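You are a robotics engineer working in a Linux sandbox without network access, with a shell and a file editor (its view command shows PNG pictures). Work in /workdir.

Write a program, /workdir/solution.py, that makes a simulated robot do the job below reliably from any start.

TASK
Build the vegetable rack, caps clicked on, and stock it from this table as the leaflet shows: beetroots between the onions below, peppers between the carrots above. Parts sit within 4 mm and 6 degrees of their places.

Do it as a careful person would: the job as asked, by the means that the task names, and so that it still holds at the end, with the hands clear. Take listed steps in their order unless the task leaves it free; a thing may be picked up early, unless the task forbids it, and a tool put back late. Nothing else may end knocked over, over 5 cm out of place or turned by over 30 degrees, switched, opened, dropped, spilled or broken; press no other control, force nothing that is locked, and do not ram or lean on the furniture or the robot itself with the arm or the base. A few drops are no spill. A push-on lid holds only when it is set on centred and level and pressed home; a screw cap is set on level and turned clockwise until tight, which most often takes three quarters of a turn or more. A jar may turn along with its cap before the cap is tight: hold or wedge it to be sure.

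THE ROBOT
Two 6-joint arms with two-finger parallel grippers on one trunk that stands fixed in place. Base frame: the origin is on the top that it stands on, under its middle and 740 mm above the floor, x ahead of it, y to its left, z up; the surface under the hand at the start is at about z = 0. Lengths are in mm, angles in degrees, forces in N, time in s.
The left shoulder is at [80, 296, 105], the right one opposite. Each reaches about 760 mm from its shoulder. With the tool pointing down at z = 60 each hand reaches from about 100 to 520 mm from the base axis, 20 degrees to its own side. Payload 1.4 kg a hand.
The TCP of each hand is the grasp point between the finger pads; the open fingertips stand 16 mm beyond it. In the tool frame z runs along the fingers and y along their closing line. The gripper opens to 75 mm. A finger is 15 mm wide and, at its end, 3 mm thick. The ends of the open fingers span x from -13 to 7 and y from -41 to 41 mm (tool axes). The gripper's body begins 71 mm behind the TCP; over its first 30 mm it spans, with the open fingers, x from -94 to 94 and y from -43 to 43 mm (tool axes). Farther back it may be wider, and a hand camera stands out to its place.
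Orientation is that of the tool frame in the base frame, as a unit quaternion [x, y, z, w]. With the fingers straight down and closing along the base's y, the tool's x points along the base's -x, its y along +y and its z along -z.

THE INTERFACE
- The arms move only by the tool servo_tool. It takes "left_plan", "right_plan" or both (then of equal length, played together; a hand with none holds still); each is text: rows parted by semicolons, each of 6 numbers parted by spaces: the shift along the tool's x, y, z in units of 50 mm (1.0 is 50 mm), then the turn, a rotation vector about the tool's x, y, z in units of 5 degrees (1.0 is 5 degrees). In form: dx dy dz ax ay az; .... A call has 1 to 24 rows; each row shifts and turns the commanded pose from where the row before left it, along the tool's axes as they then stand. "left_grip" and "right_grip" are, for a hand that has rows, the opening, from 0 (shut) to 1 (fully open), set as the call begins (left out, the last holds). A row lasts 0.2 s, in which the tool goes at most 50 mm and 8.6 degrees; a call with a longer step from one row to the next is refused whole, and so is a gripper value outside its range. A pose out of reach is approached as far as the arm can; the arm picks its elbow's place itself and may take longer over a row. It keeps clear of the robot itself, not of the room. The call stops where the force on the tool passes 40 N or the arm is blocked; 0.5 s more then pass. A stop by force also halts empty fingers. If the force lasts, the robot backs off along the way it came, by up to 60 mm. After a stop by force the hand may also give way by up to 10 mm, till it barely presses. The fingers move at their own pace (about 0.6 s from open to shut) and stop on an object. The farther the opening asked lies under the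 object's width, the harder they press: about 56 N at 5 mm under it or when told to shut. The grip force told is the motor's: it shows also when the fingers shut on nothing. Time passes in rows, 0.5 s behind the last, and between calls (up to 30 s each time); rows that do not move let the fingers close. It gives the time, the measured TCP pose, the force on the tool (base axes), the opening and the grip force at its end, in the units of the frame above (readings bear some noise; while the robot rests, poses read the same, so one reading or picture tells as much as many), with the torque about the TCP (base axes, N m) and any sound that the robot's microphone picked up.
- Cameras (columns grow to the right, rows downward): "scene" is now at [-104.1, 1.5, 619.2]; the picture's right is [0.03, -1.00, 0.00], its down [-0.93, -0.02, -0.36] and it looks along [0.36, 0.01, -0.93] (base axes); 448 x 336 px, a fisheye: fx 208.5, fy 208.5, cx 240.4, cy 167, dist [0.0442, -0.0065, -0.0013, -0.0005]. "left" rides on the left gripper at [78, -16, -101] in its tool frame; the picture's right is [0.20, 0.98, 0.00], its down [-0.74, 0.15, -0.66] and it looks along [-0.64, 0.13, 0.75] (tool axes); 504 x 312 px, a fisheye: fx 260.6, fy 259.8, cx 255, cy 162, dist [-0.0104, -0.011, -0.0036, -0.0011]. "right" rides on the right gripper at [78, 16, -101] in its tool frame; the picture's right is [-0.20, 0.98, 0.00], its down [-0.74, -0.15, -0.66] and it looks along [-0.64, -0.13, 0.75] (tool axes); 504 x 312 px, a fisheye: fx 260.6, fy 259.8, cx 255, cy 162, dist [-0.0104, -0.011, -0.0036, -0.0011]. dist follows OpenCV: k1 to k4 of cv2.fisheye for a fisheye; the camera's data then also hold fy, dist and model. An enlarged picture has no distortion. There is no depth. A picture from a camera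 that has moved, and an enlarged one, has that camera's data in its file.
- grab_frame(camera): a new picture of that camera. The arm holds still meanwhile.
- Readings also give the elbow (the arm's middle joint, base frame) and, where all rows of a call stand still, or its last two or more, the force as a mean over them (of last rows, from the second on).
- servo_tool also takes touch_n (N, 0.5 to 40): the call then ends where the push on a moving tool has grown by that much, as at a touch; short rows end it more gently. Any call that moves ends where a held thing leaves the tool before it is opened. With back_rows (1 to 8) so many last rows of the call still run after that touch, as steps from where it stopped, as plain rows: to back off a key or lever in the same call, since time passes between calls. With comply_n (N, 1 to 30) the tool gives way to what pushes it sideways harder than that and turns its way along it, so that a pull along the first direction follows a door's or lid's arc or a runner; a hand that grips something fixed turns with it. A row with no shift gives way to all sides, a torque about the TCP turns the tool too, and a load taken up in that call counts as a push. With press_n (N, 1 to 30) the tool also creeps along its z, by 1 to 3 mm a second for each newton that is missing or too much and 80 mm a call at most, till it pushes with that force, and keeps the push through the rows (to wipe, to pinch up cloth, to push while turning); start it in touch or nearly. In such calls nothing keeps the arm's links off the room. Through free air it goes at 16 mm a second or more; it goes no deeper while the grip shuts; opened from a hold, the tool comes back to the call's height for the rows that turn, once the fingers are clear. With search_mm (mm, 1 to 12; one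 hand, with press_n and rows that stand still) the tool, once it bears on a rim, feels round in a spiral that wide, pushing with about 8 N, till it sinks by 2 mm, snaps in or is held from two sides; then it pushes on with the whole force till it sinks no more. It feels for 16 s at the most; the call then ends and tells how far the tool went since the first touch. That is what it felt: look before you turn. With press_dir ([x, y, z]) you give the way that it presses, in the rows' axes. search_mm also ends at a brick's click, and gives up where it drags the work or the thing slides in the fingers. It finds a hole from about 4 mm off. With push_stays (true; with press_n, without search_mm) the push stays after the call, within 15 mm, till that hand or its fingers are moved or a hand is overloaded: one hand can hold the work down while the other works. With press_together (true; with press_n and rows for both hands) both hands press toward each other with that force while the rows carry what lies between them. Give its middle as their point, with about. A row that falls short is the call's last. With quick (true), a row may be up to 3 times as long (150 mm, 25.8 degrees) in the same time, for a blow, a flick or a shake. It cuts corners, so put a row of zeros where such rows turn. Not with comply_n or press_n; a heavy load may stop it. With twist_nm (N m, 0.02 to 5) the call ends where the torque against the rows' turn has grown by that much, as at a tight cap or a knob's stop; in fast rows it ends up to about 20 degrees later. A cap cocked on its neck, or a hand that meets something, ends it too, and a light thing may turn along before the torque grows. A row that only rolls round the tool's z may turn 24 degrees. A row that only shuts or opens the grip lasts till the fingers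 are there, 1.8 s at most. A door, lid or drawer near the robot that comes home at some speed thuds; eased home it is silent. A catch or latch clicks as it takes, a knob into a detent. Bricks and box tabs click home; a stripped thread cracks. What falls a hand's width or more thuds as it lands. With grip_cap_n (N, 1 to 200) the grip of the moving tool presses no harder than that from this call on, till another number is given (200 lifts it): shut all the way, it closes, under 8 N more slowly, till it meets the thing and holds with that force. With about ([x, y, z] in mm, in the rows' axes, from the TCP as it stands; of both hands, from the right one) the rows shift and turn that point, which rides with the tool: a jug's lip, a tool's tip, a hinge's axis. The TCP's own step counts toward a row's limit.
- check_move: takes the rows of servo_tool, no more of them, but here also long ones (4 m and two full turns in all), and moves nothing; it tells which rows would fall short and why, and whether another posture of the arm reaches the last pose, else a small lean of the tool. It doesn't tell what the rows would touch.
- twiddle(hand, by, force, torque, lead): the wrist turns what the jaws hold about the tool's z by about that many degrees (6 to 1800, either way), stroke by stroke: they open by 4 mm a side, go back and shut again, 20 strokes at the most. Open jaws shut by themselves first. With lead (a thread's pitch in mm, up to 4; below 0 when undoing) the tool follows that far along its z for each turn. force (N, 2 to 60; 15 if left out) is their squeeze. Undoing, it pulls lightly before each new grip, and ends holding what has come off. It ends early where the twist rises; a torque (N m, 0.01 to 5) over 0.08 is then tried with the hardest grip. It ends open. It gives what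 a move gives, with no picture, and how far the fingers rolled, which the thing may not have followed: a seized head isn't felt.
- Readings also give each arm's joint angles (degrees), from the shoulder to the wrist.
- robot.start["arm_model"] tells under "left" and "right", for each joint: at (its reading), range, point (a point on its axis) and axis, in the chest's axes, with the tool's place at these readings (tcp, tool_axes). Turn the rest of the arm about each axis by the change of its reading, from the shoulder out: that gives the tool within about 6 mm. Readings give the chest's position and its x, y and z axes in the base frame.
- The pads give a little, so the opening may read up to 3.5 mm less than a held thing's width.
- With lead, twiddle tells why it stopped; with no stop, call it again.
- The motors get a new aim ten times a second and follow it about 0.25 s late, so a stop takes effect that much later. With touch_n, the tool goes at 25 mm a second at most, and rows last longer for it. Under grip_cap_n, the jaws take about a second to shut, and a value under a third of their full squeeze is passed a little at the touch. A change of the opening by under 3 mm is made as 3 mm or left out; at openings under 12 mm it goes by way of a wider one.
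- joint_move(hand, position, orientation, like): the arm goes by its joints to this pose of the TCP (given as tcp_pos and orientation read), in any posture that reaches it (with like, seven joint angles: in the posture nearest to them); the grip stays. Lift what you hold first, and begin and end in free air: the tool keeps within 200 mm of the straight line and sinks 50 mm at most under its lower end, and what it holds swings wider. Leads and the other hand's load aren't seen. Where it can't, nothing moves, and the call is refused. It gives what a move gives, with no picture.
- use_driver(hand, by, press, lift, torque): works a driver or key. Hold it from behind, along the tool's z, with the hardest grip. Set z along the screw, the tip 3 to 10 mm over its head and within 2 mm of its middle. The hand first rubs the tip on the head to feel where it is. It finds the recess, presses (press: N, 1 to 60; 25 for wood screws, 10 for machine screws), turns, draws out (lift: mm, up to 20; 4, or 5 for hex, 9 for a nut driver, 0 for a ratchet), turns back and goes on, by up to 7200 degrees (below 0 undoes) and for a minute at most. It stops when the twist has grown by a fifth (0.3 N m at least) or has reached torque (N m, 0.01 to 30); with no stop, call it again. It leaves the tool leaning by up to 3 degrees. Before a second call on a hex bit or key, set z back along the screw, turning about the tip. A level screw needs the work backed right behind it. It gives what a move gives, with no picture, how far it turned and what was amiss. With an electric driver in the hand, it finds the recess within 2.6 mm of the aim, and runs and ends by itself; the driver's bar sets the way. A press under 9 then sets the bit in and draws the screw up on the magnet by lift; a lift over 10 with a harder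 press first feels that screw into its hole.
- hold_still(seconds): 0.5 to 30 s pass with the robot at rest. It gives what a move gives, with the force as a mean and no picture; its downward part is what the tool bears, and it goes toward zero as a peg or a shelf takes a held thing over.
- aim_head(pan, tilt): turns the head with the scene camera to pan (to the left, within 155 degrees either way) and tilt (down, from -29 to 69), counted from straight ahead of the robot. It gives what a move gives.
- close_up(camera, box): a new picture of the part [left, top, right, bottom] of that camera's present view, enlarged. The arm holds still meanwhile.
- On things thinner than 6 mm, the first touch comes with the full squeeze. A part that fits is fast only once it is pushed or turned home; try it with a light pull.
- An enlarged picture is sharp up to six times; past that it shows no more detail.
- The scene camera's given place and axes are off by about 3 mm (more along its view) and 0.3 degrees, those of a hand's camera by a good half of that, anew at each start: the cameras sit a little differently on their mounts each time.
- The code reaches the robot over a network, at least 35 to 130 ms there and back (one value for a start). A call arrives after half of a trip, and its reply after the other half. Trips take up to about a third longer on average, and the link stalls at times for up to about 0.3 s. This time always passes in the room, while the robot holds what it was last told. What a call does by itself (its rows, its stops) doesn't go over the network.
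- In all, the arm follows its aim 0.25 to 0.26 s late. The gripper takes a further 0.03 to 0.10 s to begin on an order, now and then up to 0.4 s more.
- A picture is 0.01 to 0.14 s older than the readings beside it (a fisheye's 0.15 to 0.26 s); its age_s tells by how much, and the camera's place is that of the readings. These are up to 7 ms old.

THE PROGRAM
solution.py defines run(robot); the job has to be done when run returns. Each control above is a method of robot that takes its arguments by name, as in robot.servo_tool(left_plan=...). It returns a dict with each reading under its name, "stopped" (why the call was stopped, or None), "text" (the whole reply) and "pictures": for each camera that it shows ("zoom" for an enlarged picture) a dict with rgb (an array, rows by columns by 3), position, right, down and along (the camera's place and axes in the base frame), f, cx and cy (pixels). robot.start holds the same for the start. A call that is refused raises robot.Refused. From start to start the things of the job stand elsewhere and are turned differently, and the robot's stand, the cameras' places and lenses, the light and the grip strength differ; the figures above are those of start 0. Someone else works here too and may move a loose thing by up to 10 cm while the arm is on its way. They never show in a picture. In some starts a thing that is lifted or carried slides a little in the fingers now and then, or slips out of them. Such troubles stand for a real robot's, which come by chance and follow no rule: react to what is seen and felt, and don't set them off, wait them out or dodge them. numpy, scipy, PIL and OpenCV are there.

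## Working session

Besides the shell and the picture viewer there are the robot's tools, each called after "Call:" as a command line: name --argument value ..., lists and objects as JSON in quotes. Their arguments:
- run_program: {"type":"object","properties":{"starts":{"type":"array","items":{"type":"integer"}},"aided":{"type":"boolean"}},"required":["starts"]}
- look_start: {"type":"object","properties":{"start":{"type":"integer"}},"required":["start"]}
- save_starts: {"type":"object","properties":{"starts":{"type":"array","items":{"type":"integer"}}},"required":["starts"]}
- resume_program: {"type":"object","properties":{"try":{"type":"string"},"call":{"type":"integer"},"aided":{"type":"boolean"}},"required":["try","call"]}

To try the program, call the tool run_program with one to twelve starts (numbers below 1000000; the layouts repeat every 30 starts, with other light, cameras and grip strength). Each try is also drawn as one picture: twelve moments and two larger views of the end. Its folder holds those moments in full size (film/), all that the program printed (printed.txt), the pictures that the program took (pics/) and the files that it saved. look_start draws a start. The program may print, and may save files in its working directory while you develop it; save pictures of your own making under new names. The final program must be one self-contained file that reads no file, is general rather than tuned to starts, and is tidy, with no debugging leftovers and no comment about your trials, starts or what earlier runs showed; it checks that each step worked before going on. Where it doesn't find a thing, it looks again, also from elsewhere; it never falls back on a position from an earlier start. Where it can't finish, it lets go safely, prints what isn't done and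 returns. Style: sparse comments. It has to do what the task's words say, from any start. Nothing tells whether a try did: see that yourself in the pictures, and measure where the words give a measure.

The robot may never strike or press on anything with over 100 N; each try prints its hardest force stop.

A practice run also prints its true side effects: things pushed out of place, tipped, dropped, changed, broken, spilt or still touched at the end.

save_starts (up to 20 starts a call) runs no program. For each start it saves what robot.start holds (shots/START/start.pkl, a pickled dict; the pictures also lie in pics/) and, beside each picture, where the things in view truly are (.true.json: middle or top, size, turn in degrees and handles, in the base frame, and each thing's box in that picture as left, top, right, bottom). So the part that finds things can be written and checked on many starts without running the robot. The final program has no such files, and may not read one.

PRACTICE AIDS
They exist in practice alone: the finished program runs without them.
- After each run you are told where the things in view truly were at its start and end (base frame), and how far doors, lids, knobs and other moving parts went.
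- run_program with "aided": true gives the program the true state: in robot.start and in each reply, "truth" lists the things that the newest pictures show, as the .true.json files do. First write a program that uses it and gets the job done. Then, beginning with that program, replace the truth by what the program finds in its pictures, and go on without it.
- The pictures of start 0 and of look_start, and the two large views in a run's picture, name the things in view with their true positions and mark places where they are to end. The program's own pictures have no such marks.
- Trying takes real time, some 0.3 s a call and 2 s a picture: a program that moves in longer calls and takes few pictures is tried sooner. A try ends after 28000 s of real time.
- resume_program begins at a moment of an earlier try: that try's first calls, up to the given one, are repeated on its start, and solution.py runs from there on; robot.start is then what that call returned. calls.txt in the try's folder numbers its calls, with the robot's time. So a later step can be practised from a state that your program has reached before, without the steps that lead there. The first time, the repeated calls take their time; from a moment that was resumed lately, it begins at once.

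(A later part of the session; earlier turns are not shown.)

```bash
cd /workdir && cat src/p3_arm.py
```

```text
# -------------------------------------------------------------------- arms

LOW = np.array([-148, -88, 2, -88, 25, -118.0])
HIGH = np.array([173, 118, 175, 88, 155, 118.0])
PARK = np.array([22, -38, 93, -2, 90, 0.0])
FRICTION = np.array([0.25, 0.55, 0.5, 0.28, 0.42, 0.4])
STIFFNESS = np.array([80, 80, 80, 10, 10, 10.0])
PLAY = np.array([0.17, 0.1, 0.1, 0.1, 0.1, 0.1])
WIDEST = 75.0

# An arm's errors: joint offsets, a step of its foot, a step of its camera, sag per N m in three joints.
USUAL_ERRORS = np.r_[np.zeros(18), 0.07, 0.07, 0.4]
ERROR_SIGMAS = np.r_[[2.2] * 6, [5] * 3, [0.4] * 3, [1.8] * 3, [0.2] * 3, 0.05, 0.05, 0.25]


def balls(radius, *axes):
    centres = grid(*axes)
    return np.c_[centres, np.full(len(centres), radius)]


def bead_line(a, b, radius, count):
    return np.c_[np.linspace(a, b, count), np.full(count, radius)]


# The robot as groups of balls (x, y, z, radius). A finger's y counts from its pad.
FINGER = np.vstack([balls(thick / 2, xs, [thick / 2], [z]) for z, thick, xs in (
    (14.5, 3, (-5, 0, 5.5)), (8, 5.5, (-10, -3, 4)), (-1, 8.5, (-17, -7, 3)), (-12, 12, (-25, -12, 1)),
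    (-24, 16, (-34, -18, -1)), (-37, 21, (-45, -24, -3.5)), (-52, 28, (-85, -59, -33, -7)))])
SPOKES = unit(grid(*[(-1, 0, 1)] * 3))
LINKS = (
    (0, bead_line((0, 0, 100), (0, 0, 264), 48, 4)),
    (1, bead_line((0, 0, 0), (50, 0, 50), 46, 2)),
    (1, bead_line((50, 0, 60), (245, 0, 60), 44, 5)),
    (2, np.array([(-40, 0, 15, 42), (0, 0, 0, 36), (0, 0, 45, 36), (0, 0, 78, 35)])),
    (3, balls(33, [-44], [0], (-108, -138))),
    (3, balls(14, (-81, -56, -31, -7), (-35, -12, 12, 35), [-74])),
)


def chain(side, angles):
    """Frames of the upper arm, forearm, wrist and tool, counted from the arm's foot."""
    a = np.moveaxis(angles, -1, 0)
    upper = turn("z", -side * a[0]) @ shift(20, 0, 105) @ turn("y", a[1])
    fore = upper @ shift(z=264) @ turn("y", a[2] - 90)
    wrist = fore @ shift(245, 0, 60) @ turn("y", a[3]) @ shift(x=74)
    hand = wrist @ turn("z", side * (a[4] - 90)) @ turn("x", -side * a[5])
    return upper, fore, wrist, hand @ shift(166.3, 0, -44) @ turn("y", 90)


def solve(side, pose):
    """Joint angles for a tool pose counted from the arm's foot; nan out of reach."""
    hand = pose @ turn("y", -90) @ shift(-166.3, 0, 44)
    x, y, z = np.moveaxis(hand[..., :3, 3], -1, 0)
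    bearing = np.degrees(np.arctan2(y, x))
    local = turn("z", -bearing) @ hand
    pitch = np.arctan2(-local[..., 2, 0], local[..., 0, 0])
    yaw = np.degrees(np.arcsin(np.clip(local[..., 1, 0], -1, 1)))
    roll = np.degrees(np.arctan2(-local[..., 1, 2], local[..., 1, 1]))
    out, up = np.hypot(x, y) - 20 - 74 * np.cos(pitch), z - 105 + 74 * np.sin(pitch)
    reach = np.hypot(out, up)
    cosine = (264 ** 2 + reach ** 2 - 245 ** 2 - 60 ** 2) / (2 * 264 * reach)
    lean = np.arctan2(out, up) - np.arccos(np.where(np.abs(cosine) < 1, cosine, np.nan))
    fore = np.arctan2(60, 245) - np.arctan2(up - 264 * np.cos(lean), out - 264 * np.sin(lean))
    lean, fore, pitch = np.degrees([lean, fore, pitch])
    return np.stack([-side * bearing, lean, fore - lean + 90, pitch - fore, 90 + side * yaw, -side * roll], -1)


def facing(bearing, pitch, lean=0.0):
    """A tool orientation: pitch 90 points down, lean tips the fingers' closing line."""
    return turn("z", bearing) @ turn("x", lean) @ turn("y", np.add(pitch, 90))


def sag(raw, errors):
    wrist = 1.45 * np.cos(np.radians(raw[..., 1:4].sum(-1) - 90))
    elbow = wrist + 5.5 * np.cos(np.radians(raw[..., 1:3].sum(-1) - 104))
    shoulder = elbow + 8.9 * np.sin(np.radians(raw[..., 1]))
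    bent = np.stack([shoulder, elbow, wrist], -1) * errors[..., 18:]
    return errors[..., :6] + bent @ np.eye(6)[1:4]


def camera_pose(picture):
    pose = shift(*picture["position"])
    pose[:3, :3] = Rotation.from_matrix(np.c_[picture["right"], picture["down"], picture["along"]]).as_matrix()
    return pose


def eased(count):
    share = np.arange(1, count + 1) / count
    return share - 0.8 * np.sin(2 * np.pi * share) / (2 * np.pi)


class Arm:
    """One arm. Raw angles are the motors' readings; all other angles and poses are true ones."""

    def __init__(self, robot, name):
        self.robot, self.name = robot, name
        self.side = 1 if name == "left" else -1
        self.nominal_foot = shift(60, 300 * self.side)
        self.errors, self.error_cover = USUAL_ERRORS, np.diag(ERROR_SIGMAS ** 2)
        self.views, self.outings = [], 0
        self.held = self.grip = self.refuge = None
        self.clicks, self.lags = 0, np.array([-FRICTION, FRICTION])
        self.aim = self.read(robot.start)
        self.adrift = True
        picture = robot.start["pictures"][name]
        self.mount, self.lens = inv(self.aim) @ camera_pose(picture), Shot(picture, None, None)
        stalk = bead_line((-15, 0, -115), self.mount[:3, 3] + (7, 0, -10), 13, 6)
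        self.groups = [*LINKS, (3, stalk[:-1]), (3, np.array([[*stalk[-1, :3], 24]]))]

    def read(self, reply):
        pose = shift(*reply[self.name + "_tcp_pos"])
        pose[:3, :3] = Rotation.from_quat(reply[self.name + "_orientation"]).as_matrix()
        told = np.delete(reply[self.name + "_joint angles"], 2)
        solved = solve(self.side, inv(self.nominal_foot) @ pose)
        self.raw = np.where(np.abs(solved - told) < 1, (solved + told) / 2, told)
        self.opening = reply[self.name + "_opening"]
        self.force = np.array(reply[self.name + "_ft_force"])
        self.reply = reply
        self.clicks += "click" in reply["text"]
        return pose

    # The model

    @property
    def foot(self):
        return stepped(self.nominal_foot, self.errors[6:12])

    @property
    def angles(self):
        return self.raw + sag(self.raw, self.errors)

    @property
    def pose(self):
        return self.pose_at(self.angles)

    def pose_at(self, angles):
        return self.foot @ chain(self.side, angles)[3]

    def angles_for(self, pose):
        return solve(self.side, inv(self.foot) @ pose)

    def raw_for(self, angles):
        return angles - sag(angles - sag(angles, self.errors), self.errors)

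    def leeway(self, angles):
        raw = self.raw_for(angles)
        return np.nan_to_num(np.minimum(raw - LOW, HIGH - raw).min(-1), nan=-90)

    def camera_at(self, raw, errors):
        tool = stepped(self.nominal_foot, errors[..., 6:12]) @ chain(self.side, raw + sag(raw, errors))[3]
        return tool @ stepped(self.mount, errors[..., 12:18])

    def camera_slopes(self, raw):
        """How the errors show in the camera's pose, and what the joints' play adds to it."""
        rates = slopes(lambda errors: self.camera_at(raw, errors), self.errors)
        play = rates[:, :6] * PLAY
        return rates, play @ play.T + np.diag([0.3, 0.3, 0.3, 0.05, 0.05, 0.05]) ** 2

    def learn(self, raw, camera, cover):
        """Refits the errors with one more camera pose that is known from a picture."""
        self.views.append((raw, camera, cover))
        for _ in range(3):
            info = np.diag(ERROR_SIGMAS ** -2.0)
            pull = info @ (USUAL_ERRORS - self.errors)
            for raw, camera, cover in self.views[-40:] + self.views[:-40][:8]:
                rates, noise = self.camera_slopes(raw)
                miss = step_between(self.camera_at(raw, self.errors), camera)
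                weight = inv(noise + cover)
                if len(self.views) > 5:
                    weight /= 1 + miss @ weight @ miss / 40
                info, pull = info + rates.T @ weight @ rates, pull + rates.T @ weight @ miss
            self.error_cover = inv(info)
            self.errors = self.errors + self.error_cover @ pull

    def body(self, angles, opening):
        """The arm's groups of balls in the world."""
        frames = [self.foot @ frame for frame in chain(self.side, angles)]
        finger = FINGER + (0, opening / 2, 0, 0)
        groups = self.groups + [(3, finger), (3, finger * (1, -1, 1, 1))]
        return [(apply(frames[k], group[:, :3]), group[:, 3]) for k, group in groups]

    def hulls(self, margin):
        return [(centres[:, None] + (radii[:, None, None] + margin) * SPOKES).reshape(-1, 3)
                for centres, radii in self.body(self.angles, self.opening)]

    # Moving

    def play(self, raws, opening=None, **options):
        """Runs through raw angles, one to a row."""
        poses = self.nominal_foot @ chain(self.side, np.asarray(raws))[3]
        if opening is not None:
            options[self.name + "_grip"] = float(np.clip(opening / WIDEST, 0, 1))
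        for first in range(0, len(poses), 24):
            part = poses[first:first + 24]
            steps = step_between(np.eye(4), inv(np.concatenate([[self.aim], part[:-1]])) @ part)
            rows = ";".join(" ".join(f"{value:.5f}" for value in row) for row in steps / np.repeat([50, 5], 3))
            now = self.read(self.robot.servo_tool(**{self.name + "_plan": rows}, **options))
            self.aim = part[-1]
            if self.reply["stopped"]:
                self.aim, self.adrift = now, True
                raise Setback(self.reply["stopped"])

    def aimed(self):
        return solve(self.side, inv(self.nominal_foot) @ self.aim)

    def anchor(self):
        """Makes the robot's aim known again; the arm has to be in free air."""
        try:
            self.read(self.robot.joint_move(hand=self.name, position=self.aim[:3, 3].tolist(),
                                            orientation=Rotation.from_matrix(self.aim[:3, :3]).as_quat().tolist()))
            self.adrift = False
        except self.robot.Refused:
            pass

    def follow(self, path, pace, **options):
        """Goes along path(share), a curve of raw angles, in rows of at most pace mm."""
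        count = 2
        while True:
            raws = path(np.r_[0, eased(count)][:, None])
            if np.isnan(raws).any():
                raise Setback("out of reach")
            poses = chain(self.side, raws)[3]
            steps = step_between(poses[:-1], poses[1:])
            if max(norm(steps[:, :3], axis=1).max() / pace, norm(steps[:, 3:], axis=1).max() / 7.5) <= 1:
                break
            if count == 23:
                self.follow(lambda share: path(share / 2), pace, **options)
                return self.follow(lambda share: path(0.5 + share / 2), pace, **options)
            count += 1
        self.play(np.vstack([raws[1:], raws[-1]]), **options)

    def swing(self, angles, pace=45, **options):
        self.lags = (self.lags + (-FRICTION, FRICTION)) / 2
        start, end = self.aimed(), self.raw_for(angles) + self.lead()
        self.follow(lambda share: start + share * (end - start), pace, **options)

    def lead(self, force=(0, 0, 0), at=None):
        """How far the joints' aims must lead so that the hand bears its load and pushes with force at a point."""
        loads = [(self.pose[:3, 3] if at is None else at, force)]
        if self.held:
            loads.append(((self.pose @ self.grip)[:3, 3], (0, 0, WEIGHTS[self.held.kind])))
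        rates = slopes(self.pose_at, self.angles)
        torque = sum(np.degrees(rates[:3].T @ push) + rates[3:].T @ np.cross(point - self.pose[:3, 3], push)
                     for point, push in loads)
        return np.degrees(torque / 1000 / STIFFNESS)

    def lag(self, sense):
        """How far the joints trail their aims as they turn backward (-1) or forward (1)."""
        return self.lags[0] + (self.lags[1] - self.lags[0]) * (sense + 1) / 2

    def slide(self, pose, pace=14):
        """Moves the tool in a straight line."""
        start = self.pose
        step = step_between(start, pose)
        before = self.aimed() - self.raw
        ends = self.angles_for(stepped(start, np.array([[0.7], [1]]) * step))
        after = self.lead() + self.lag(np.tanh((ends[1] - ends[0]) / 0.08))

        def path(share):
            return self.raw_for(self.angles_for(stepped(start, share * step))) + before + share * (after - before)

        self.follow(path, pace)

    def settle(self, pose, point=(0, 0, 0), within=1.0, tries=5):
        """Creeps up on a pose in free air, learning the lags, until a point of the tool is close enough."""
        goal = self.raw_for(self.angles_for(pose))
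        for attempt in range(tries):
            miss = apply(pose, [point])[0] - apply(self.pose, [point])[0]
            if norm(miss * (1, 1, 0.4)) < within:
                break
            if attempt and norm(miss) > 12:
                raise Setback("the hand is held up")
            sense = np.sign(goal - self.raw) * (np.abs(goal - self.raw) > 0.09)
            self.swing_raw(goal + self.lead() + self.lag(sense), 5)
            gains = np.where(sense == [[-1], [1]], 0.8, 0.25) * np.abs(sense)
            self.lags = np.clip(self.lags + gains * np.clip(goal - self.raw, -0.5, 0.5), -1.6, 1.6)

    def swing_raw(self, end, pace=3):
        start = self.aimed()
        self.follow(lambda share: start + share * (end - start), pace)

    def lean(self, pose, force, point):
        """Aims at a pose and bears down on a point with a force, without pushing it sideways."""
        self.swing_raw(self.raw_for(self.angles_for(pose)) + self.lead((0, 0, -force), point), 8)

    def fingers(self, opening, **options):
        self.play([self.aimed()], opening, **options)
        self.play([self.aimed()])

    def look(self, points=None, margin=25):
        """A picture from the hand's camera, enlarged round points if there are any."""
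        self.lens.pose = self.camera_at(self.raw, self.errors)
        if points is None:
            picture = self.robot.grab_frame(camera=self.name)["pictures"][self.name]
        else:
            picture = self.robot.close_up(camera=self.name, box=self.lens.box(points, margin))["pictures"]["zoom"]
        self.raw = solve(self.side, inv(self.nominal_foot) @ camera_pose(picture) @ inv(self.mount))
        rates, noise = self.camera_slopes(self.raw)
        shot = Shot(picture, self.camera_at(self.raw, self.errors), noise + rates @ self.error_cover @ rates.T)
        return shot.without(self.hulls(1.5)[-2:])
```

```bash
cd /workdir && cat src/p4_plan.py
```

```text
# ---------------------------------------------------------------- planning

WEIGHTS = {"onion": 0.7, "beetroot": 0.6, "pepper": 0.6, "carrot": 0.6, "cap": 0.0, "post": 0.3, "yellow": 1.5}


def solid(pose, half=(0, 0, 0), radius=0.0):
    """A box with rounded edges; it may be as thin as a rod or a ball."""
    return pose, half, radius


def rod(a, b, radius):
    axis = np.subtract(b, a)
    pose = shift(*np.add(a, b) / 2) @ turn("z", np.degrees(np.arctan2(axis[1], axis[0])))
    return solid(pose @ turn("y", np.degrees(np.arctan2(norm(axis[:2]), axis[2]))), (0, 0, norm(axis) / 2), radius)


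def basket_solids(lug_foot):
    a, b, _ = basket_wall(31, 1)
    solids = [solid(shift(z=1.5), (a - 4, b - 4, 1.5))]
    for side in range(4):
        along, out = (b, a) if side % 2 else (a, b)
        solids.append(solid(turn("z", 90 * side) @ shift(0, out, 31) @ turn("x", -5.65), (along - 4, 0, 29), 2.2))
    for x, y in LUGS:
        solids.append(solid(shift(x, y, (lug_foot + RIM) / 2), (8, 8, (RIM - lug_foot) / 2 - 4), 4))
        solids.append(solid(shift(np.sign(x) * (a - 3), np.sign(y) * (b - 3), 31), (0, 0, 26), 5))
    return solids


SOLIDS = {
    "green": basket_solids(0),
    "yellow": basket_solids(RING_FOOT),
    "holder": [solid(shift(z=18), (117, 22, 18)), solid(shift(z=3), (120, 32, 3))],
    "tray": [solid(shift(z=2), (150, 126, 2))] + [solid(turn("z", 90 * side) @ shift(0, out, 8), (along, 3, 4), 4)
                                                 for side, (along, out) in enumerate(((152, 130), (130, 152)) * 2)],
    "post": [rod((0, 0, 7), (0, 0, SHOULDER - 5), 7.5), rod((0, 0, SHOULDER), (0, 0, POST_LENGTH - 4), 4.8)],
    "cap": [solid(shift(z=9), (5, 5, 3), 6)],
    "onion": [solid(shift(), radius=26), rod((0, 0, 0), (0, 0, 27), 6)],
    "beetroot": [solid(shift(), radius=24)],
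    "pepper": [rod((0, 0, -12), (0, 0, 6), 26), rod((0, 0, 0), (0, 0, 35), 6)],
    "carrot": [rod((0, 0, -10), (0, 0, 60), 15), rod((0, 0, -65), (0, 0, -10), 9)],
}
LOADS = {
    "yellow": np.vstack([balls(9, span(100, 25), span(66, 22), [9]), balls(13, LUGS[::2, 0], LUGS[:2, 1], [53]),
                         np.insert(rounded_loop(110, 75, 14, 55)[::2], 3, 9, axis=1)]),
    "post": bead_line((0, 0, 7), (0, 0, POST_LENGTH - 6), 8, 14),
    "cap": balls(12, [0], [0], [10]),
    "onion": balls(26, [0], [0], [0]),
    "beetroot": balls(24, [0], [0], [0]),
    "pepper": balls(26, [0], [0], (-12, 10)),
    "carrot": np.c_[np.zeros((7, 2)), np.linspace(-65, 60, 7), np.linspace(8, 16, 7)],
}


class Thing:
    """A thing of the job, or a slot for one. If it has a base, it rides on that."""

    def __init__(self, kind, local=None, base=None, score=1.0):
        self.kind, self.local, self.base, self.score = kind, local, base, score
        self.tries = self.mends = 0

    @property
    def pose(self):
        return self.local if self.base is None else self.base.pose @ self.local

    @pose.setter
    def pose(self, pose):
        self.local = pose if self.base is None else inv(self.base.pose) @ pose

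    @property
    def place(self):
        return self.pose[:3, 3]

    @property
    def points(self):
        return apply(self.pose, SHAPES[self.kind].points)

    def rest_on(self, base):
        pose, self.base = self.pose, base
        self.pose = pose

    def solids(self):
        return [(self.pose @ pose, half, radius) for pose, half, radius in SOLIDS[self.kind]]


class Space:
    """What an arm has to keep clear of, and from where the head watches."""

    def __init__(self, solids, eye=None):
        self.eye = eye
        poses, halves, radii = zip(*solids)
        back = inv(np.array(poses)).astype(np.float32)
        self.axes, self.origins = back[:, :3, :3].transpose(2, 1, 0).reshape(3, -1), back[:, :3, 3].T
        self.halves, self.radii = np.array(halves, np.float32).T, np.array(radii, np.float32)

    def gaps(self, centres, radii):
        """Least gap from each set of balls to each solid."""
        result = []
        for part in np.array_split(centres.astype(np.float32), len(centres) // 40 + 1):
            local = (part.reshape(-1, 3) @ self.axes).reshape(part.shape + (len(self.radii),))
            beyond = np.abs(local + self.origins) - self.halves
            gap = np.sqrt((np.maximum(beyond, 0) ** 2).sum(2)) + np.minimum(beyond.max(2), 0)
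            result.append((gap - np.float32(radii)[:, None]).min(1) - self.radii)
        return np.vstack(result)

    def sight_gap(self, eyes, points):
        share = np.linspace(0.02, 1, 50)[:, None]
        lines = points[..., None, :] + share * (eyes - points)[..., None, :]
        return self.gaps(lines.reshape(-1, len(share), 3), np.zeros(len(share))).min(1)


def sweep(arm, angles, opening, load=None):
    """Centres and radii of the balls of an arm and its load, and the gap between its own parts."""
    groups = arm.body(angles, opening)
    if load is not None:
        groups.append((apply(arm.pose_at(angles), load[:, :3]), load[:, 3]))
    near, near_radii = (np.concatenate(part, axis) for part, axis in zip(zip(*groups[:3]), (1, 0)))
    far, far_radii = (np.concatenate(part, axis) for part, axis in zip(zip(groups[7], *groups[10:]), (1, 0)))
    own = norm(far[:, :, None] - near[:, None], axis=-1) - far_radii[:, None] - near_radii
    centres, radii = (np.concatenate(part, axis) for part, axis in zip(zip(*groups), (1, 0)))
    foot = norm(centres[:, len(near_radii):] - arm.foot[:3, 3] - (0, 0, 70), axis=-1) - radii[len(near_radii):] - 75
    return centres, radii, np.minimum(own.min((1, 2)), foot.min(1))


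def load_of(kind, grip):
    return np.c_[apply(grip, LOADS[kind][:, :3]), LOADS[kind][:, 3]]


def clearance(arm, space, angles, opening, load=None):
    centres, radii, own = sweep(arm, angles, opening, load)
    return np.minimum(space.gaps(centres, radii).min(1), own + 10)


def strain(arm, space, poses, opening, costs, weight=1.0, ample=14.0):
    """Adds to costs what speaks against each tool pose: joints near their ends and narrow gaps."""
    costs = np.array(costs, float)
    live = np.flatnonzero(np.isfinite(costs))
    angles = arm.angles_for(poses[live])
    leeway = arm.leeway(angles)
    wrist = chain(arm.side, np.nan_to_num(angles))[2]
    good = (leeway > 2.5) & (norm(wrist[:, :2, 3], axis=1) > 70) & (angles[:, 2] > 25)
    costs[live[~good]] = np.inf
    live, angles = live[good], angles[good]
    if len(live):
        centres, radii, own = sweep(arm, angles, opening)
        gaps = np.c_[space.gaps(centres, radii), own + 10]
        awkward = 2 * ramp(leeway[good], 10, 2) ** 2 + 0.3 * ((angles[:, 4] - 90) / 45) ** 2
        awkward += 2 * ramp(distance(poses[live], arm.foot), 480, 750) ** 2
        narrow = 4 * (np.maximum(1 - gaps / ample, 0) ** 4).sum(1)
        costs[live] += np.where(gaps.min(1) < 0.3, np.inf, weight * (awkward + narrow))
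    return costs


def screening(arm, eye, tools, opening, points):
    """For each tool pose, the share of its points that the arm hides from the eye."""
    centres, radii, _ = sweep(arm, arm.angles_for(tools), opening)
    rays = unit(points - eye)
    along = np.minimum((centres - eye) @ np.swapaxes(rays, 1, 2), norm(points - eye, axis=-1)[:, None])
    gaps = norm((centres - eye)[:, :, None] - along[..., None] * rays[:, None], axis=-1) - radii[:, None]
    return ramp(gaps.min(1), 9, 0).mean(1)


def route(arm, space, goal, opening, load, rng):
    """Joint waypoints from where the arm is to goal, or None."""
    start = arm.angles
    ends = np.array([start, goal])
    end_gaps = clearance(arm, space, ends, opening, load)
    end_centres = sweep(arm, ends, opening, load)[0]

    def clear(angles, margin):
        centres = sweep(arm, angles, opening, load)[0]
        away = norm(centres[:, None] - end_centres, axis=-1).max(-1)
        needed = np.minimum(margin, (end_gaps - 1.5 + 0.12 * away).min(1))
        wrist = chain(arm.side, angles)[2]
        outward = wrist[:, 0, 3] * np.cos(np.radians(angles[:, 0])) - arm.side * wrist[:, 1, 3] * np.sin(
            np.radians(angles[:, 0]))
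        return (clearance(arm, space, angles, opening, load) >= needed) & (outward > 45)

    def length(a, b):
        return norm((a - b) * (7, 7, 6, 4, 3, 2), axis=-1)

    for margin, count, scatter in ((30, 200, 1.0), (18, 400, 1.3), (9, 700, 1.8)):
        share = np.clip(rng.uniform(-0.4, 1.4, (count, 1)), 0, 1)
        noise = rng.normal(size=(count, 6)) * (10, 16, 18, 8, 6, 10) * scatter * rng.uniform(0.2, 1, (count, 1))
        noise[:, 3] -= noise[:, 1] + noise[:, 2] + np.abs(noise[:, 3])
        lifts = arm.pose_at(ends)[:, None] + shift(z=np.array([25, 50, 90, 140])) - np.eye(4)
        nodes = np.vstack([arm.angles_for(lifts).reshape(-1, 6), start + share * (goal - start) + noise, PARK])
        nodes[:, 3] = np.minimum(nodes[:, 3], HIGH[3] - 6)
        nodes = nodes[arm.leeway(nodes) > 3]
        nodes = np.vstack([ends, nodes[clear(nodes, margin)]])
        lengths = length(nodes[:, None], nodes)
        weights, checked = lengths + lengths ** 2 / 3000 + 60, set()
        for _ in range(250):
            before = dijkstra(weights, indices=1, return_predecessors=True)[1]
            path = [0]
            while path[-1] > -1 and path[-1] != 1:
                path.append(before[path[-1]])
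            if path[-1] != 1:
                break
            for a, b in zip(path, path[1:]):
                if (a, b) not in checked:
                    between = np.linspace(nodes[a], nodes[b], int(lengths[a, b] / 12) + 3)[1:-1]
                    fine = clear(between, margin)
                    if not fine.all():
                        weights[a, b] = weights[b, a] = 0
                        close = length(nodes, between[~fine][0]) < 40
                        weights[close] *= 1.15
                        break
                    checked.add((a, b))
            else:
                return nodes[path[1:]]
    return None


class Handling:
    """How a kind of thing is held: tool poses in its own frame with their costs, openings and squeeze.

    The loaded hand comes and goes straight up and down, by lift where it takes the thing and by drop at its place.
    """

    def __init__(self, grips, costs, width, wide, loose, squeeze, lift, drop, turns=np.arange(0, 360, 10)):
        self.grips, self.costs, self.turns = grips, costs, turn("z", turns)
        self.width, self.wide, self.loose, self.squeeze = width, wide, loose, squeeze
        self.lift, self.drop = lift, drop


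def round_handling(width, height, leans):
    pitch, lean = grid(np.arange(40, 141, 10), leans).T
    grips = shift(z=height) @ facing(0, pitch, lean) @ shift(1, 0, -6)
    costs = ((pitch - 85) / 35) ** 2 + (lean / 22) ** 2
    return Handling(grips, costs, width, width + 17, width + 9, 22, 45, 45)


def post_handling():
    pitch = np.r_[np.arange(15, 86, 5), np.arange(95, 166, 10)]
    height = np.maximum(POST_LENGTH - 48 / np.sin(np.radians(pitch)), 105)
    costs = ((pitch - 70) / 40) ** 2
    return Handling(shift(z=height) @ facing(0, pitch) @ shift(2, 0, -2), costs, 15, 42, 30, 200, 45, 64)


def cap_handling():
    pitch = np.arange(40, 141, 5)
    tip = 16 * np.sin(np.radians(pitch)) + np.where(pitch < 90, 7, -6) * np.cos(np.radians(pitch))
    back = (tip + 2.5 - 11) / np.sin(np.radians(pitch))
    grips = shift(z=11) @ facing(0, pitch) @ shift(z=-back)
    return Handling(grips, ((pitch - 90) / 28) ** 2, 22, 42, 32, 200, 40, 26)


def carrot_handling():
    pitch, bearing, along, lean = grid(np.arange(45, 136, 7.5), (0, 180), (-40, -20, 0, 20, 40), (-17, 0, 17)).T
    grips = turn("y", -86) @ shift(along, 0, 1 + along / 20) @ turn("x", lean) @ facing(bearing, pitch) @ shift(1, 0, -10)
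    return Handling(grips, ((pitch - 85) / 35) ** 2 + ((along - 15) / 50) ** 2, 27, 46, 34, 22, 45, 45, (0,))


def nudge_handling():
    """The straight edges of both fingers against a carrot's side, their tips just off the floor."""
    pitch, side = grid(np.arange(50, 91, 5), (-1, 1)).T
    depth = 16 - (9 + 13.5 * np.cos(np.radians(pitch))) / np.sin(np.radians(pitch))
    grips = turn("y", -86) @ shift(x=12) @ facing(-93.6 * side, pitch) @ shift(-20.5, 0, -depth)
    return Handling(grips, ((pitch - 85) / 35) ** 2, 68, 68, 68, 0, 60, 60, (0,))


def basket_handling():
    pitch, flip, along, side = grid(np.arange(40, 141, 5), (0, 180), (-25, -12, 0, 12, 25), (0, 90, 180, 270)).T
    short = side % 180 > 0
    wall = turn("z", side) @ shift(0, np.where(short, *basket_wall(50, 0.7)[:2]), 50) @ turn("x", -5.65)
    grips = wall @ shift(x=along) @ facing(flip, pitch)
    return Handling(grips, ((pitch - 90) / 35) ** 2 + (along / 18) ** 2 + short, 3, 34, 22, 200, 40, 42, (0,))


HANDLING = {
    "onion": round_handling(51, 0, (-30, -15, 0, 15, 30)),
    "beetroot": round_handling(46, 0, (-30, -15, 0, 15, 30)),
    "pepper": round_handling(52, 4, (0,)),
    "carrot": carrot_handling(),
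    "nudge": nudge_handling(),
    "cap": cap_handling(),
    "post": post_handling(),
    "yellow": basket_handling(),
}
# Points of the fitted parts that the head should see as they go home.
WATCHED = {"post": grid([0], [0], (-14, 0, 40, 80)), "cap": grid([0], [0], (-12, 2)), "yellow": np.c_[LUGS, [RIM] * 4]}


def fits_between(kind, opening):
    width = HANDLING[kind].width
    return abs(opening - width) < 0.2 * width + 3


class Visit:
    """The hand at a thing: the thing's pose, the tool's pose on it, and where the empty hand waits."""

    def __init__(self, pose, tool, hover, cost):
        self.pose, self.tool, self.hover, self.cost = pose, tool, hover, cost


def visits(arm, space, kind, poses, grips, opening, rise, costs, watched=None):
    """For each grip the best visit to a thing that is at one of the poses; costs go by grip and pose."""
    handling = HANDLING[kind]
    costs = np.repeat(np.broadcast_to(costs, (len(grips), len(poses))), len(handling.turns))
    poses = (poses[:, None] @ handling.turns).reshape(-1, 4, 4)
    tools = (poses @ grips[:, None]).reshape(-1, 4, 4)
    costs = np.where(arm.leeway(arm.angles_for(shift(z=rise) @ tools)) > 2.5, costs, np.inf)
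    costs = strain(arm, space, tools, opening, costs)
    live = np.flatnonzero(np.isfinite(costs))
    if watched is not None and len(live):
        points = apply(shift(z=rise) @ poses[live % len(poses)], watched)
        costs[live] += 2.5 * screening(arm, space.eye, shift(z=rise) @ tools[live], opening, points)
    table = costs.reshape(len(grips), -1)
    table[table > np.sort(table)[:, :6].max(1, keepdims=True)] = np.inf
    for share in (0, 0.5, 1):
        costs = strain(arm, space, shift(z=share * rise) @ tools, handling.width, costs, weight=0.25)
    ways = [tools @ shift(z=-65), shift(z=65) @ tools, shift(z=40) @ tools @ shift(z=-35)]
    options = np.array([costs + extra for extra in (0, 0.3, 0.15)])
    for k, way in enumerate(ways):
        for share in (0.3, 0.6, 1):
            options[k] = strain(arm, space, tools + share * (way - tools), opening, options[k], weight=0.2)
    best = options.min(0).reshape(len(grips), -1).argmin(1)
    result = []
    for k, index in enumerate(best):
        n = k * len(poses) + index
        way = options[:, n].argmin()
        result.append(Visit(poses[index], tools[n], ways[way][n], options[way, n]))
    return result


def picks(arm, space, thing):
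    handling = HANDLING[thing.kind]
    return visits(arm, space, thing.kind, thing.pose[None], handling.grips, handling.wide, handling.lift,
                  handling.costs[:, None])


def places(arm, space, kind, goals, grips, costs):
    handling = HANDLING[kind]
    return visits(arm, space, kind, goals, grips, handling.loose, handling.drop, costs, WATCHED.get(kind))
```

```bash
cd /workdir && cat src/p5_table.py
```

```text
# ------------------------------------------------------------------- table

HEAD = {"pan": -6, "tilt": 56}
TABLE_AREA = ((0, 700), (-900, 660))
TRAY_FLOOR, SEAT = 4.0, 12.0
FLAT = np.diag([4, 4, 0.15, 0.03, 0.03, 2.0]) ** 2
BALLS = ("onion", "beetroot")
VEGETABLES = (*BALLS, "carrot", "pepper")

# The leaflet, step by step: what goes where in which basket.
LEAFLET = [
    ("onion", "green", [shift(x, y, FLOOR + 25) for x, y in grid((-73, 73), (-34, 34))]),
    ("beetroot", "green", [shift(0, y, FLOOR + 23) for y in (-34, 34)]),
    ("post", "green", [shift(x, y, SEAT) for x, y in LUGS]),
    ("yellow", "green", [shift(z=SEAT + SHOULDER - RING_FOOT)]),
    ("cap", "yellow", [shift(x, y, RIM) for x, y in LUGS]),
    ("carrot", "yellow", [shift(0, y, FLOOR + 13.5) @ turn("y", 90) for y in (-50, 50)]),
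    ("pepper", "yellow", [shift(x, 0, FLOOR + 38) for x in (-44, 44)]),
]
COUNTS = {kind: len(poses) for kind, _, poses in LEAFLET}
SEATED = {"post": (0.7, 0.7, 12, 0.5, 0.5, 0.01), "yellow": (2, 2, 2, 0.7, 0.7, 1), "cap": (1.5, 1.5, 3, 2, 2, 0.01)}


def freedom(thing):
    """The covariance of how a resting thing may lie off its known pose."""
    if thing.base is not None and thing.kind in SEATED:
        return np.diag(SEATED[thing.kind]) ** 2
    if thing.kind in ("green", "yellow", "holder"):
        return FLAT
    if thing.kind == "post" and tilt(thing.pose) < 45:
        return np.diag([3, 3, 2.5, 0.3, 0.3, 0.01]) ** 2
    return np.diag([5, 5, 0.4, 0.3, 0.3, 4 if abs(thing.pose[2, 2]) < 0.7 else 0.01]) ** 2


def misfit(thing, slot):
    """How far a thing is from a slot, as a share of what is allowed."""
    local = inv(slot.pose) @ thing.pose
    lean = abs(np.degrees(np.arcsin(local[1, 2]))) if thing.kind == "carrot" else tilt(local)
    off = norm(local[:3, 3] * (1, 1, 0.5 if thing.kind in SEATED else 1))
    return max(off / 4, 0 if thing.kind in BALLS else lean / 6)


class Table:
    """What is known to be on the table, and the head's camera that watches it."""

    def __init__(self, robot, arms):
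        self.robot, self.arms = robot, arms
        self.correction, self.doubt = None, np.diag([0.25, 0.25, 0.25, 0.02, 0.02, 0.02]) ** 2
        self.green, self.yellow, self.holder = Thing("green"), Thing("yellow"), Thing("holder")
        self.tray = self.overview = None
        self.parts, self.room = [self.yellow], []
        baskets = {"green": self.green, "yellow": self.yellow}
        self.slots = [Thing(kind, pose, baskets[basket]) for kind, basket, poses in LEAFLET for pose in poses]

    @property
    def things(self):
        held = [arm.held for arm in self.arms]
        return [thing for thing in (self.green, self.holder, *self.parts) if thing not in held]

    @property
    def stacked(self):
        return self.yellow.base is not None

    def loose(self, kind):
        return [thing for thing in self.things if thing.kind == kind and thing.base is None]

    def missing(self, kind):
        return COUNTS[kind] - sum(thing.kind == kind for thing in self.parts)

    def open_slots(self, kind=None):
        filled = [thing.base for thing in self.parts]
        return [slot for slot in self.slots if slot not in filled and kind in (None, slot.kind)]

    def forget(self, thing):
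        thing.rest_on(None)
        if thing in self.parts[1:]:
            self.parts.remove(thing)

    def space(self, arm, *ignored):
        solids = [part for thing in self.things if thing not in ignored for part in thing.solids()]
        other = self.arms[arm is self.arms[0]]
        for centres, radii in other.body(PARK, 0)[:8]:
            solids.append(rod(centres[0], centres[-1], radii.max() + 25))
        return Space(self.room + solids + [solid(other.foot, (35, 100, 20), 5), rod(
            other.foot[:3, 3], other.foot[:3, 3] + (0, 0, 160), 60)], self.overview.eye)

    def floor_at(self, place):
        """The height of what lies under a place."""
        floors = [0.0]
        for thing, half, floor in ((self.green, (110, 75), FLOOR), (self.yellow, (110, 75), FLOOR),
                                   (self.tray, (150, 125), TRAY_FLOOR)):
            if thing is not None and thing.place[2] < place[2]:
                floors += [thing.place[2] + floor] * bool((abs(apply(inv(thing.pose), [place])[0, :2]) < half).all())
        return max(floors)

    def lay(self, thing):
        """Takes a thing that was let go to lie at rest."""
        rest, (x, y, _) = RESTS[thing.kind][0][0], thing.pose[:3, 2]
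        spin = turn("z", np.degrees(np.arctan2(y, x)) * (tilt(rest) > 45))
        thing.pose = shift(*thing.place[:2], self.floor_at(thing.place + (0, 0, 10))) @ spin @ rest

    def astray(self):
        """The vegetables that are too far off their places and worth another try."""
        return [thing for thing in self.things if thing.kind in VEGETABLES and thing.base
                and misfit(thing, thing.base) > (0.75, 0.85, 1.0, 1.2, np.inf)[thing.base.mends]]

    def free_spots(self, thing):
        """Slots on the bare table or tray where a thing could wait."""
        if thing.kind not in RESTS:
            return []
        space = Space(self.room[1:-1] + [part for other in self.things if other is not thing for part in other.solids()])
        spots, load = [], LOADS[thing.kind]
        headings = (0, 90, 180, 270) if tilt(RESTS[thing.kind][0][0]) > 45 else (0,)
        for x, y, angle in grid(np.arange(160, 540, 60), np.arange(-750, self.holder.place[1], 60), headings):
            floor = self.floor_at((x, y, 10))
            spot = Thing(thing.kind, shift(x, y, floor) @ turn("z", angle) @ RESTS[thing.kind][0][0])
            if abs(floor - FLOOR) > 0.5 and space.gaps(apply(spot.pose, load[:, :3])[None], load[:, 3]).min() > 30:
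                spots.append(spot)
        return spots

    @contextlib.contextmanager
    def imagined(self, kind):
        """For a while, the table as it will be when the turn of a kind of things comes."""
        before = [(thing, thing.base, thing.local) for thing in self.parts]
        for slot in self.open_slots():
            if slot.kind == kind:
                break
            for thing in self.loose(slot.kind)[:1]:
                thing.base, thing.local = slot, np.eye(4)
        yield
        for thing, base, local in before:
            thing.base, thing.local = base, local

    # Pictures

    def look(self, points=None, margin=8):
        """A picture from the head, enlarged round points if there are any."""
        if points is None:
            picture = self.robot.grab_frame(camera="scene")["pictures"]["scene"]
        else:
            picture = self.robot.close_up(camera="scene", box=self.overview.box(points, margin))["pictures"]["zoom"]
        pose = camera_pose(picture)
        shot = Shot(picture, pose if self.correction is None else self.correction @ pose, self.doubt)
        shot = shot.without([hull for arm in self.arms for hull in arm.hulls(3)])
        if points is None:
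            self.overview = shot
        return shot

    def view_of(self, shot, thing):
        """The picture without what stands in front of a thing."""
        points = thing.points
        far, low = np.percentile(norm((points - shot.eye)[:, :2], axis=1), 90), points[:, 2].min()
        parts = [apply(arm.pose @ arm.grip, SHAPES[arm.held.kind].points) for arm in self.arms
                 if arm.held not in (None, thing)]
        for other in self.things:
            if other is thing:
                continue
            hulls = [other.points]
            if other.kind in LUG_HULLS:
                hulls = apply(other.pose, LUG_HULLS[other.kind])
                eye, middle = apply(inv(other.pose), [shot.eye, points.mean(0)])
                parts += [apply(other.pose, hull) for normal, offset, hull in SCREENS
                          if low < other.place[2] + RIM - 5
                          and ((eye @ normal > offset) != (middle @ normal > offset) or middle[2] < 0)]
            alike = SHAPES[other.kind].colour == SHAPES[thing.kind].colour
            parts += [hull for hull in hulls
                      if alike or hull[:, 2].max() > low + 4 and norm((hull.mean(0) - shot.eye)[:2]) < far]
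        return shot.tinted(self.green.points).without(parts)

    def track(self, shot, thing, cover=None):
        """Moves a thing to where the picture shows it: True if it does, None if the place is hidden."""
        shot, shape = self.view_of(shot, thing), SHAPES[thing.kind]
        pose, _, matched = shot.locate(shape, thing.pose, freedom(thing) if cover is None else cover)
        if matched > 0.45:
            thing.pose = pose
            return True
        return False if shot.seen_share(shape, thing.pose) > 0.4 else None

    def watch(self, thing):
        return self.track(self.look(thing.points), thing)

    # The survey

    def find_part(self, kind, size, cover, floors=(0,)):
        """Pose and covariance of a basket or the holder, wherever it stands."""
        shape, frames, overview = SHAPES[kind], [], self.overview
        if kind == "holder":
            overview = overview.without([apply(self.yellow.pose, 1.04 * SHAPES["yellow"].points)])
        for floor in floors:
            plan = overview.plan(shape.colour, floor + 0.55 * shape.points[:, 2].max(), TABLE_AREA, 4)
            frames += [(*frame_of(patch), floor) for patch in patches(*plan, 3)]
        frames.sort(key=lambda frame: abs(frame[1] - size[0]) + 2 * abs(frame[2] - size[1]))
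        x, y, angle = grid(span(72, 3), span(27, 3), span(12, 2)).T
        steps, best = shift(x, y) @ turn("z", angle), (None, None, 0)
        for frame, _, _, floor in frames[:3]:
            start = levelled(frame, floor)
            start, _ = overview.search(shape, start, start @ steps, (4, 9))
            shot = self.look(apply(start, shape.points), 14)
            start, _ = shot.search(shape, start, start @ steps, (3, 7))
            best = max(best, shot.fit(shape, start, cover), key=lambda fit: fit[2])
            if best[2] > 0.7:
                break
        if best[2] < 0.45:
            raise Setback(f"the {kind} part is not to be seen")
        return best[:2]

    def level_camera(self):
        """Corrects the head camera's pose so that the baskets lie flat on the table."""
        loose = np.diag([8, 8, 8, 1, 1, 3.0]) ** 2
        found = [self.find_part(kind, (290, 190), loose) for kind in ("green", "yellow")]
        camera = self.overview.pose
        info, pull = np.diag(np.repeat([4.0, 0.3], 3) ** -2), np.zeros(6)
        for pose, cover in found:
            rates = slopes(lambda step: stepped(camera, step) @ inv(camera) @ pose, np.zeros(6))[2:5]
            weight = inv(cover[2:5, 2:5] + np.diag([0.2, 0.08, 0.08]) ** 2)
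            info += rates.T @ weight @ rates
            pull += rates.T @ weight @ step_between(pose, levelled(pose, 0))[2:5]
        self.correction = stepped(camera, np.linalg.solve(info, pull)) @ inv(camera)
        self.overview.pose = self.correction @ camera
        self.green.pose, self.yellow.pose = (levelled(self.correction @ pose, 0) for pose, _ in found)
        self.holder.pose = self.find_part("holder", (250, 75), FLAT)[0]

    def find_baskets(self):
        def move(basket, pose):
            flip = abs(step_between(basket.pose, pose)[5]) > 90
            basket.pose = pose @ turn("z", 180 * flip)

        if self.watch(self.green) is False:
            move(self.green, self.find_part("green", (290, 190), FLAT)[0])
        if self.yellow in self.things and not self.watch(self.yellow):
            slot = next(slot for slot in self.slots if slot.kind == "yellow")
            pose = self.find_part("yellow", (290, 190), FLAT, (0, slot.place[2]))[0]
            self.yellow.rest_on(slot if distance(pose, slot.pose) < 6 else None)
            if self.stacked:
                self.yellow.local = np.eye(4)
            move(self.yellow, pose)

    def find_tray(self):
        frames = [frame_of(patch) for patch in patches(*self.overview.plan("wood", 8, ((0, 560), (-950, 300)), 4), 9)]
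        frames = [frame for frame in frames if abs(frame[1] - 320) < 70 and abs(frame[2] - 272) < 60]
        if frames:
            self.tray = Thing("tray", levelled(frames[0][0], 0))

    def find_room(self):
        """The walls, the leaflet that leans at the back, and what stands beyond the holder."""
        warmth, points = self.overview.plan("warmth", 0, ((400, 900), (-750, 500)), 5)
        x, y = points[..., 0], points[..., 1]
        limit = 0.4 * np.percentile(warmth[(abs(x - 640) < 40) & (y > -100)], 30) + 0.6 * np.median(warmth[x > 800])
        ends = np.where((cv2.medianBlur(warmth.astype(np.float32), 3) < limit) & (x < 780), x, 0).max(0)
        wall = np.percentile(ends[y[0] > -100], 75)
        covered = np.convolve(ends < wall - 90, np.ones(30) / 30, "valid") > 0.95
        edge = np.flatnonzero(covered)[-1] + 29 if covered.any() else 29
        foot = np.percentile(ends[max(edge - 60, 0):edge - 2], 70)
        side = min(thing.place[1] for thing in self.things) - 80
        self.room = [
            solid(shift(z=-50), (2000, 2000, 50)), rod((0, 0, 0), (-170, 0, 600), 55),
            solid(shift(wall + 100), (105, 2000, 2000)), solid(shift(y=side - 100), (2000, 100, 2000)),
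            solid(shift(foot, y[0, edge] - 215) @ turn("y", 30) @ shift(20, 0, 150), (20, 225, 150)),
            solid(shift(400, self.holder.place[1] + 245, 40), (280, 200, 40))]
        if self.tray is not None:
            self.room += self.tray.solids()[::-1]

    @property
    def area(self):
        return (0, 600), (TABLE_AREA[1][0], self.holder.place[1] + 120)

    def spot(self, shot, area):
        """The loose things that a picture shows, wherever they rest."""
        caps = [thing.points for thing in self.things if thing.kind == "cap" and thing.base]
        shot, found = shot.tinted(self.green.points).without(caps), []
        levels = [(shot.without([self.yellow.points] * self.stacked), 2, area)]
        if self.stacked:
            levels.append((shot, self.yellow.place[2] + FLOOR, np.add.outer(self.yellow.place[:2], (-140, 140))))
        for (view, floor, region), kind in itertools.product(levels, RESTS):
            for pose, score in detect(view, kind, floor, region):
                if kind in BALLS and purple_kind(view, pose) != kind:
                    continue
                ray, below = pose[:3, 3] - shot.eye, self.floor_at(pose[:3, 3] + (0, 0, 5))
                if abs(below - floor) < 10 and ray[2] < -0.45 * norm(ray):
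                    found.append(Thing(kind, shift(*ray * (below - floor) / ray[2]) @ pose, score=score))
        return found

    def notice(self, shot, centre):
        """Corrects the loose things near centre where a picture from a hand clearly shows them elsewhere."""
        for seen in self.spot(shot, np.add.outer(centre[:2], (-140, 140))):
            for thing in self.loose(seen.kind):
                if 7 < distance(thing.pose, seen.pose) < 35 and seen.score > thing.score - 0.1:
                    thing.pose, thing.score = seen.pose, seen.score

    def admit(self, found):
        """Takes in the likeliest of the things found, as many as the job has."""
        for thing in sorted(found, key=lambda thing: -thing.score):
            apart = all(distance(thing.pose, other.pose) > (18 if "cap" in (thing.kind, other.kind) else 28)
                        for other in self.parts[1:])
            if apart and thing.score > 0.5 and self.missing(thing.kind):
                self.parts.append(thing)
                for slot in sorted(self.open_slots(thing.kind), key=lambda slot: misfit(thing, slot))[:1]:
                    if misfit(thing, slot) < (11 if thing.kind in VEGETABLES and slot.tries else 1):
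                        thing.rest_on(slot)

    def find_loose(self):
        overview = self.overview.tinted(self.green.points)
        marks = [patch.mean(0) for colour in ("purple", "pepper", "orange", "red")
                 for patch in patches(*overview.plan(colour, 15, self.area, 2.5))]
        marks, found = np.array(marks).reshape(-1, 3), []
        while len(marks):
            pixels = self.overview.pixels(marks)
            near = (np.abs(pixels[:, None] - pixels) < 42).all(-1)
            group = near[near.sum(1).argmax()]
            found += self.spot(self.look(marks[group], 24), self.area)
            marks = marks[~group]
        return found

    def find_posts(self):
        """The posts that stand in the holder or in the sockets."""
        found = []
        for poses in ([self.holder.pose @ shift(x, 0, HOLDER_FLOOR) for x in HOLDER_PLACES],
                      [slot.pose for slot in self.open_slots("post") if slot.tries]):
            posts = [Thing("post", pose) for pose in poses]
            if posts:
                shot = self.look(np.vstack([post.points for post in posts]))
                for post in posts:
                    steps = grid(span(3, 1), span(3, 1), *[[0]] * 4)
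                    post.score = shot.search(SHAPES["post"], post.pose, stepped(post.pose, steps))[1] + 0.15
                found += posts
        return found

    def hidden(self, thing):
        """Whether the head is unable to see the place of a thing."""
        return bool(self.view_of(self.overview, thing).seen_share(SHAPES[thing.kind], thing.pose) < 0.6)

    def survey(self):
        """Finds everything anew that the head can see; the arms have to be out of the way."""
        self.look()
        if self.correction is None:
            self.level_camera()
        self.find_baskets()
        if self.open_slots("post") and self.watch(self.holder) is False:
            self.holder.pose = self.find_part("holder", (250, 75), FLAT)[0]
        unseen = []
        for thing in self.things[2:]:
            if thing is self.yellow:
                continue
            if thing.base is None:
                unseen += [thing] * self.hidden(thing)
                self.forget(thing)
            elif thing.kind != "cap" and (thing.base.base is self.yellow or not self.stacked):
                if self.watch(thing) is False or misfit(thing, thing.base) > (1.5 if thing.kind == "post" else 11):
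                    self.forget(thing)
        if not self.room:
            self.find_tray()
        self.admit(self.find_loose() + (self.find_posts() if self.missing("post") else []))
        self.admit(unseen)
        if not self.room:
            self.find_room()
```

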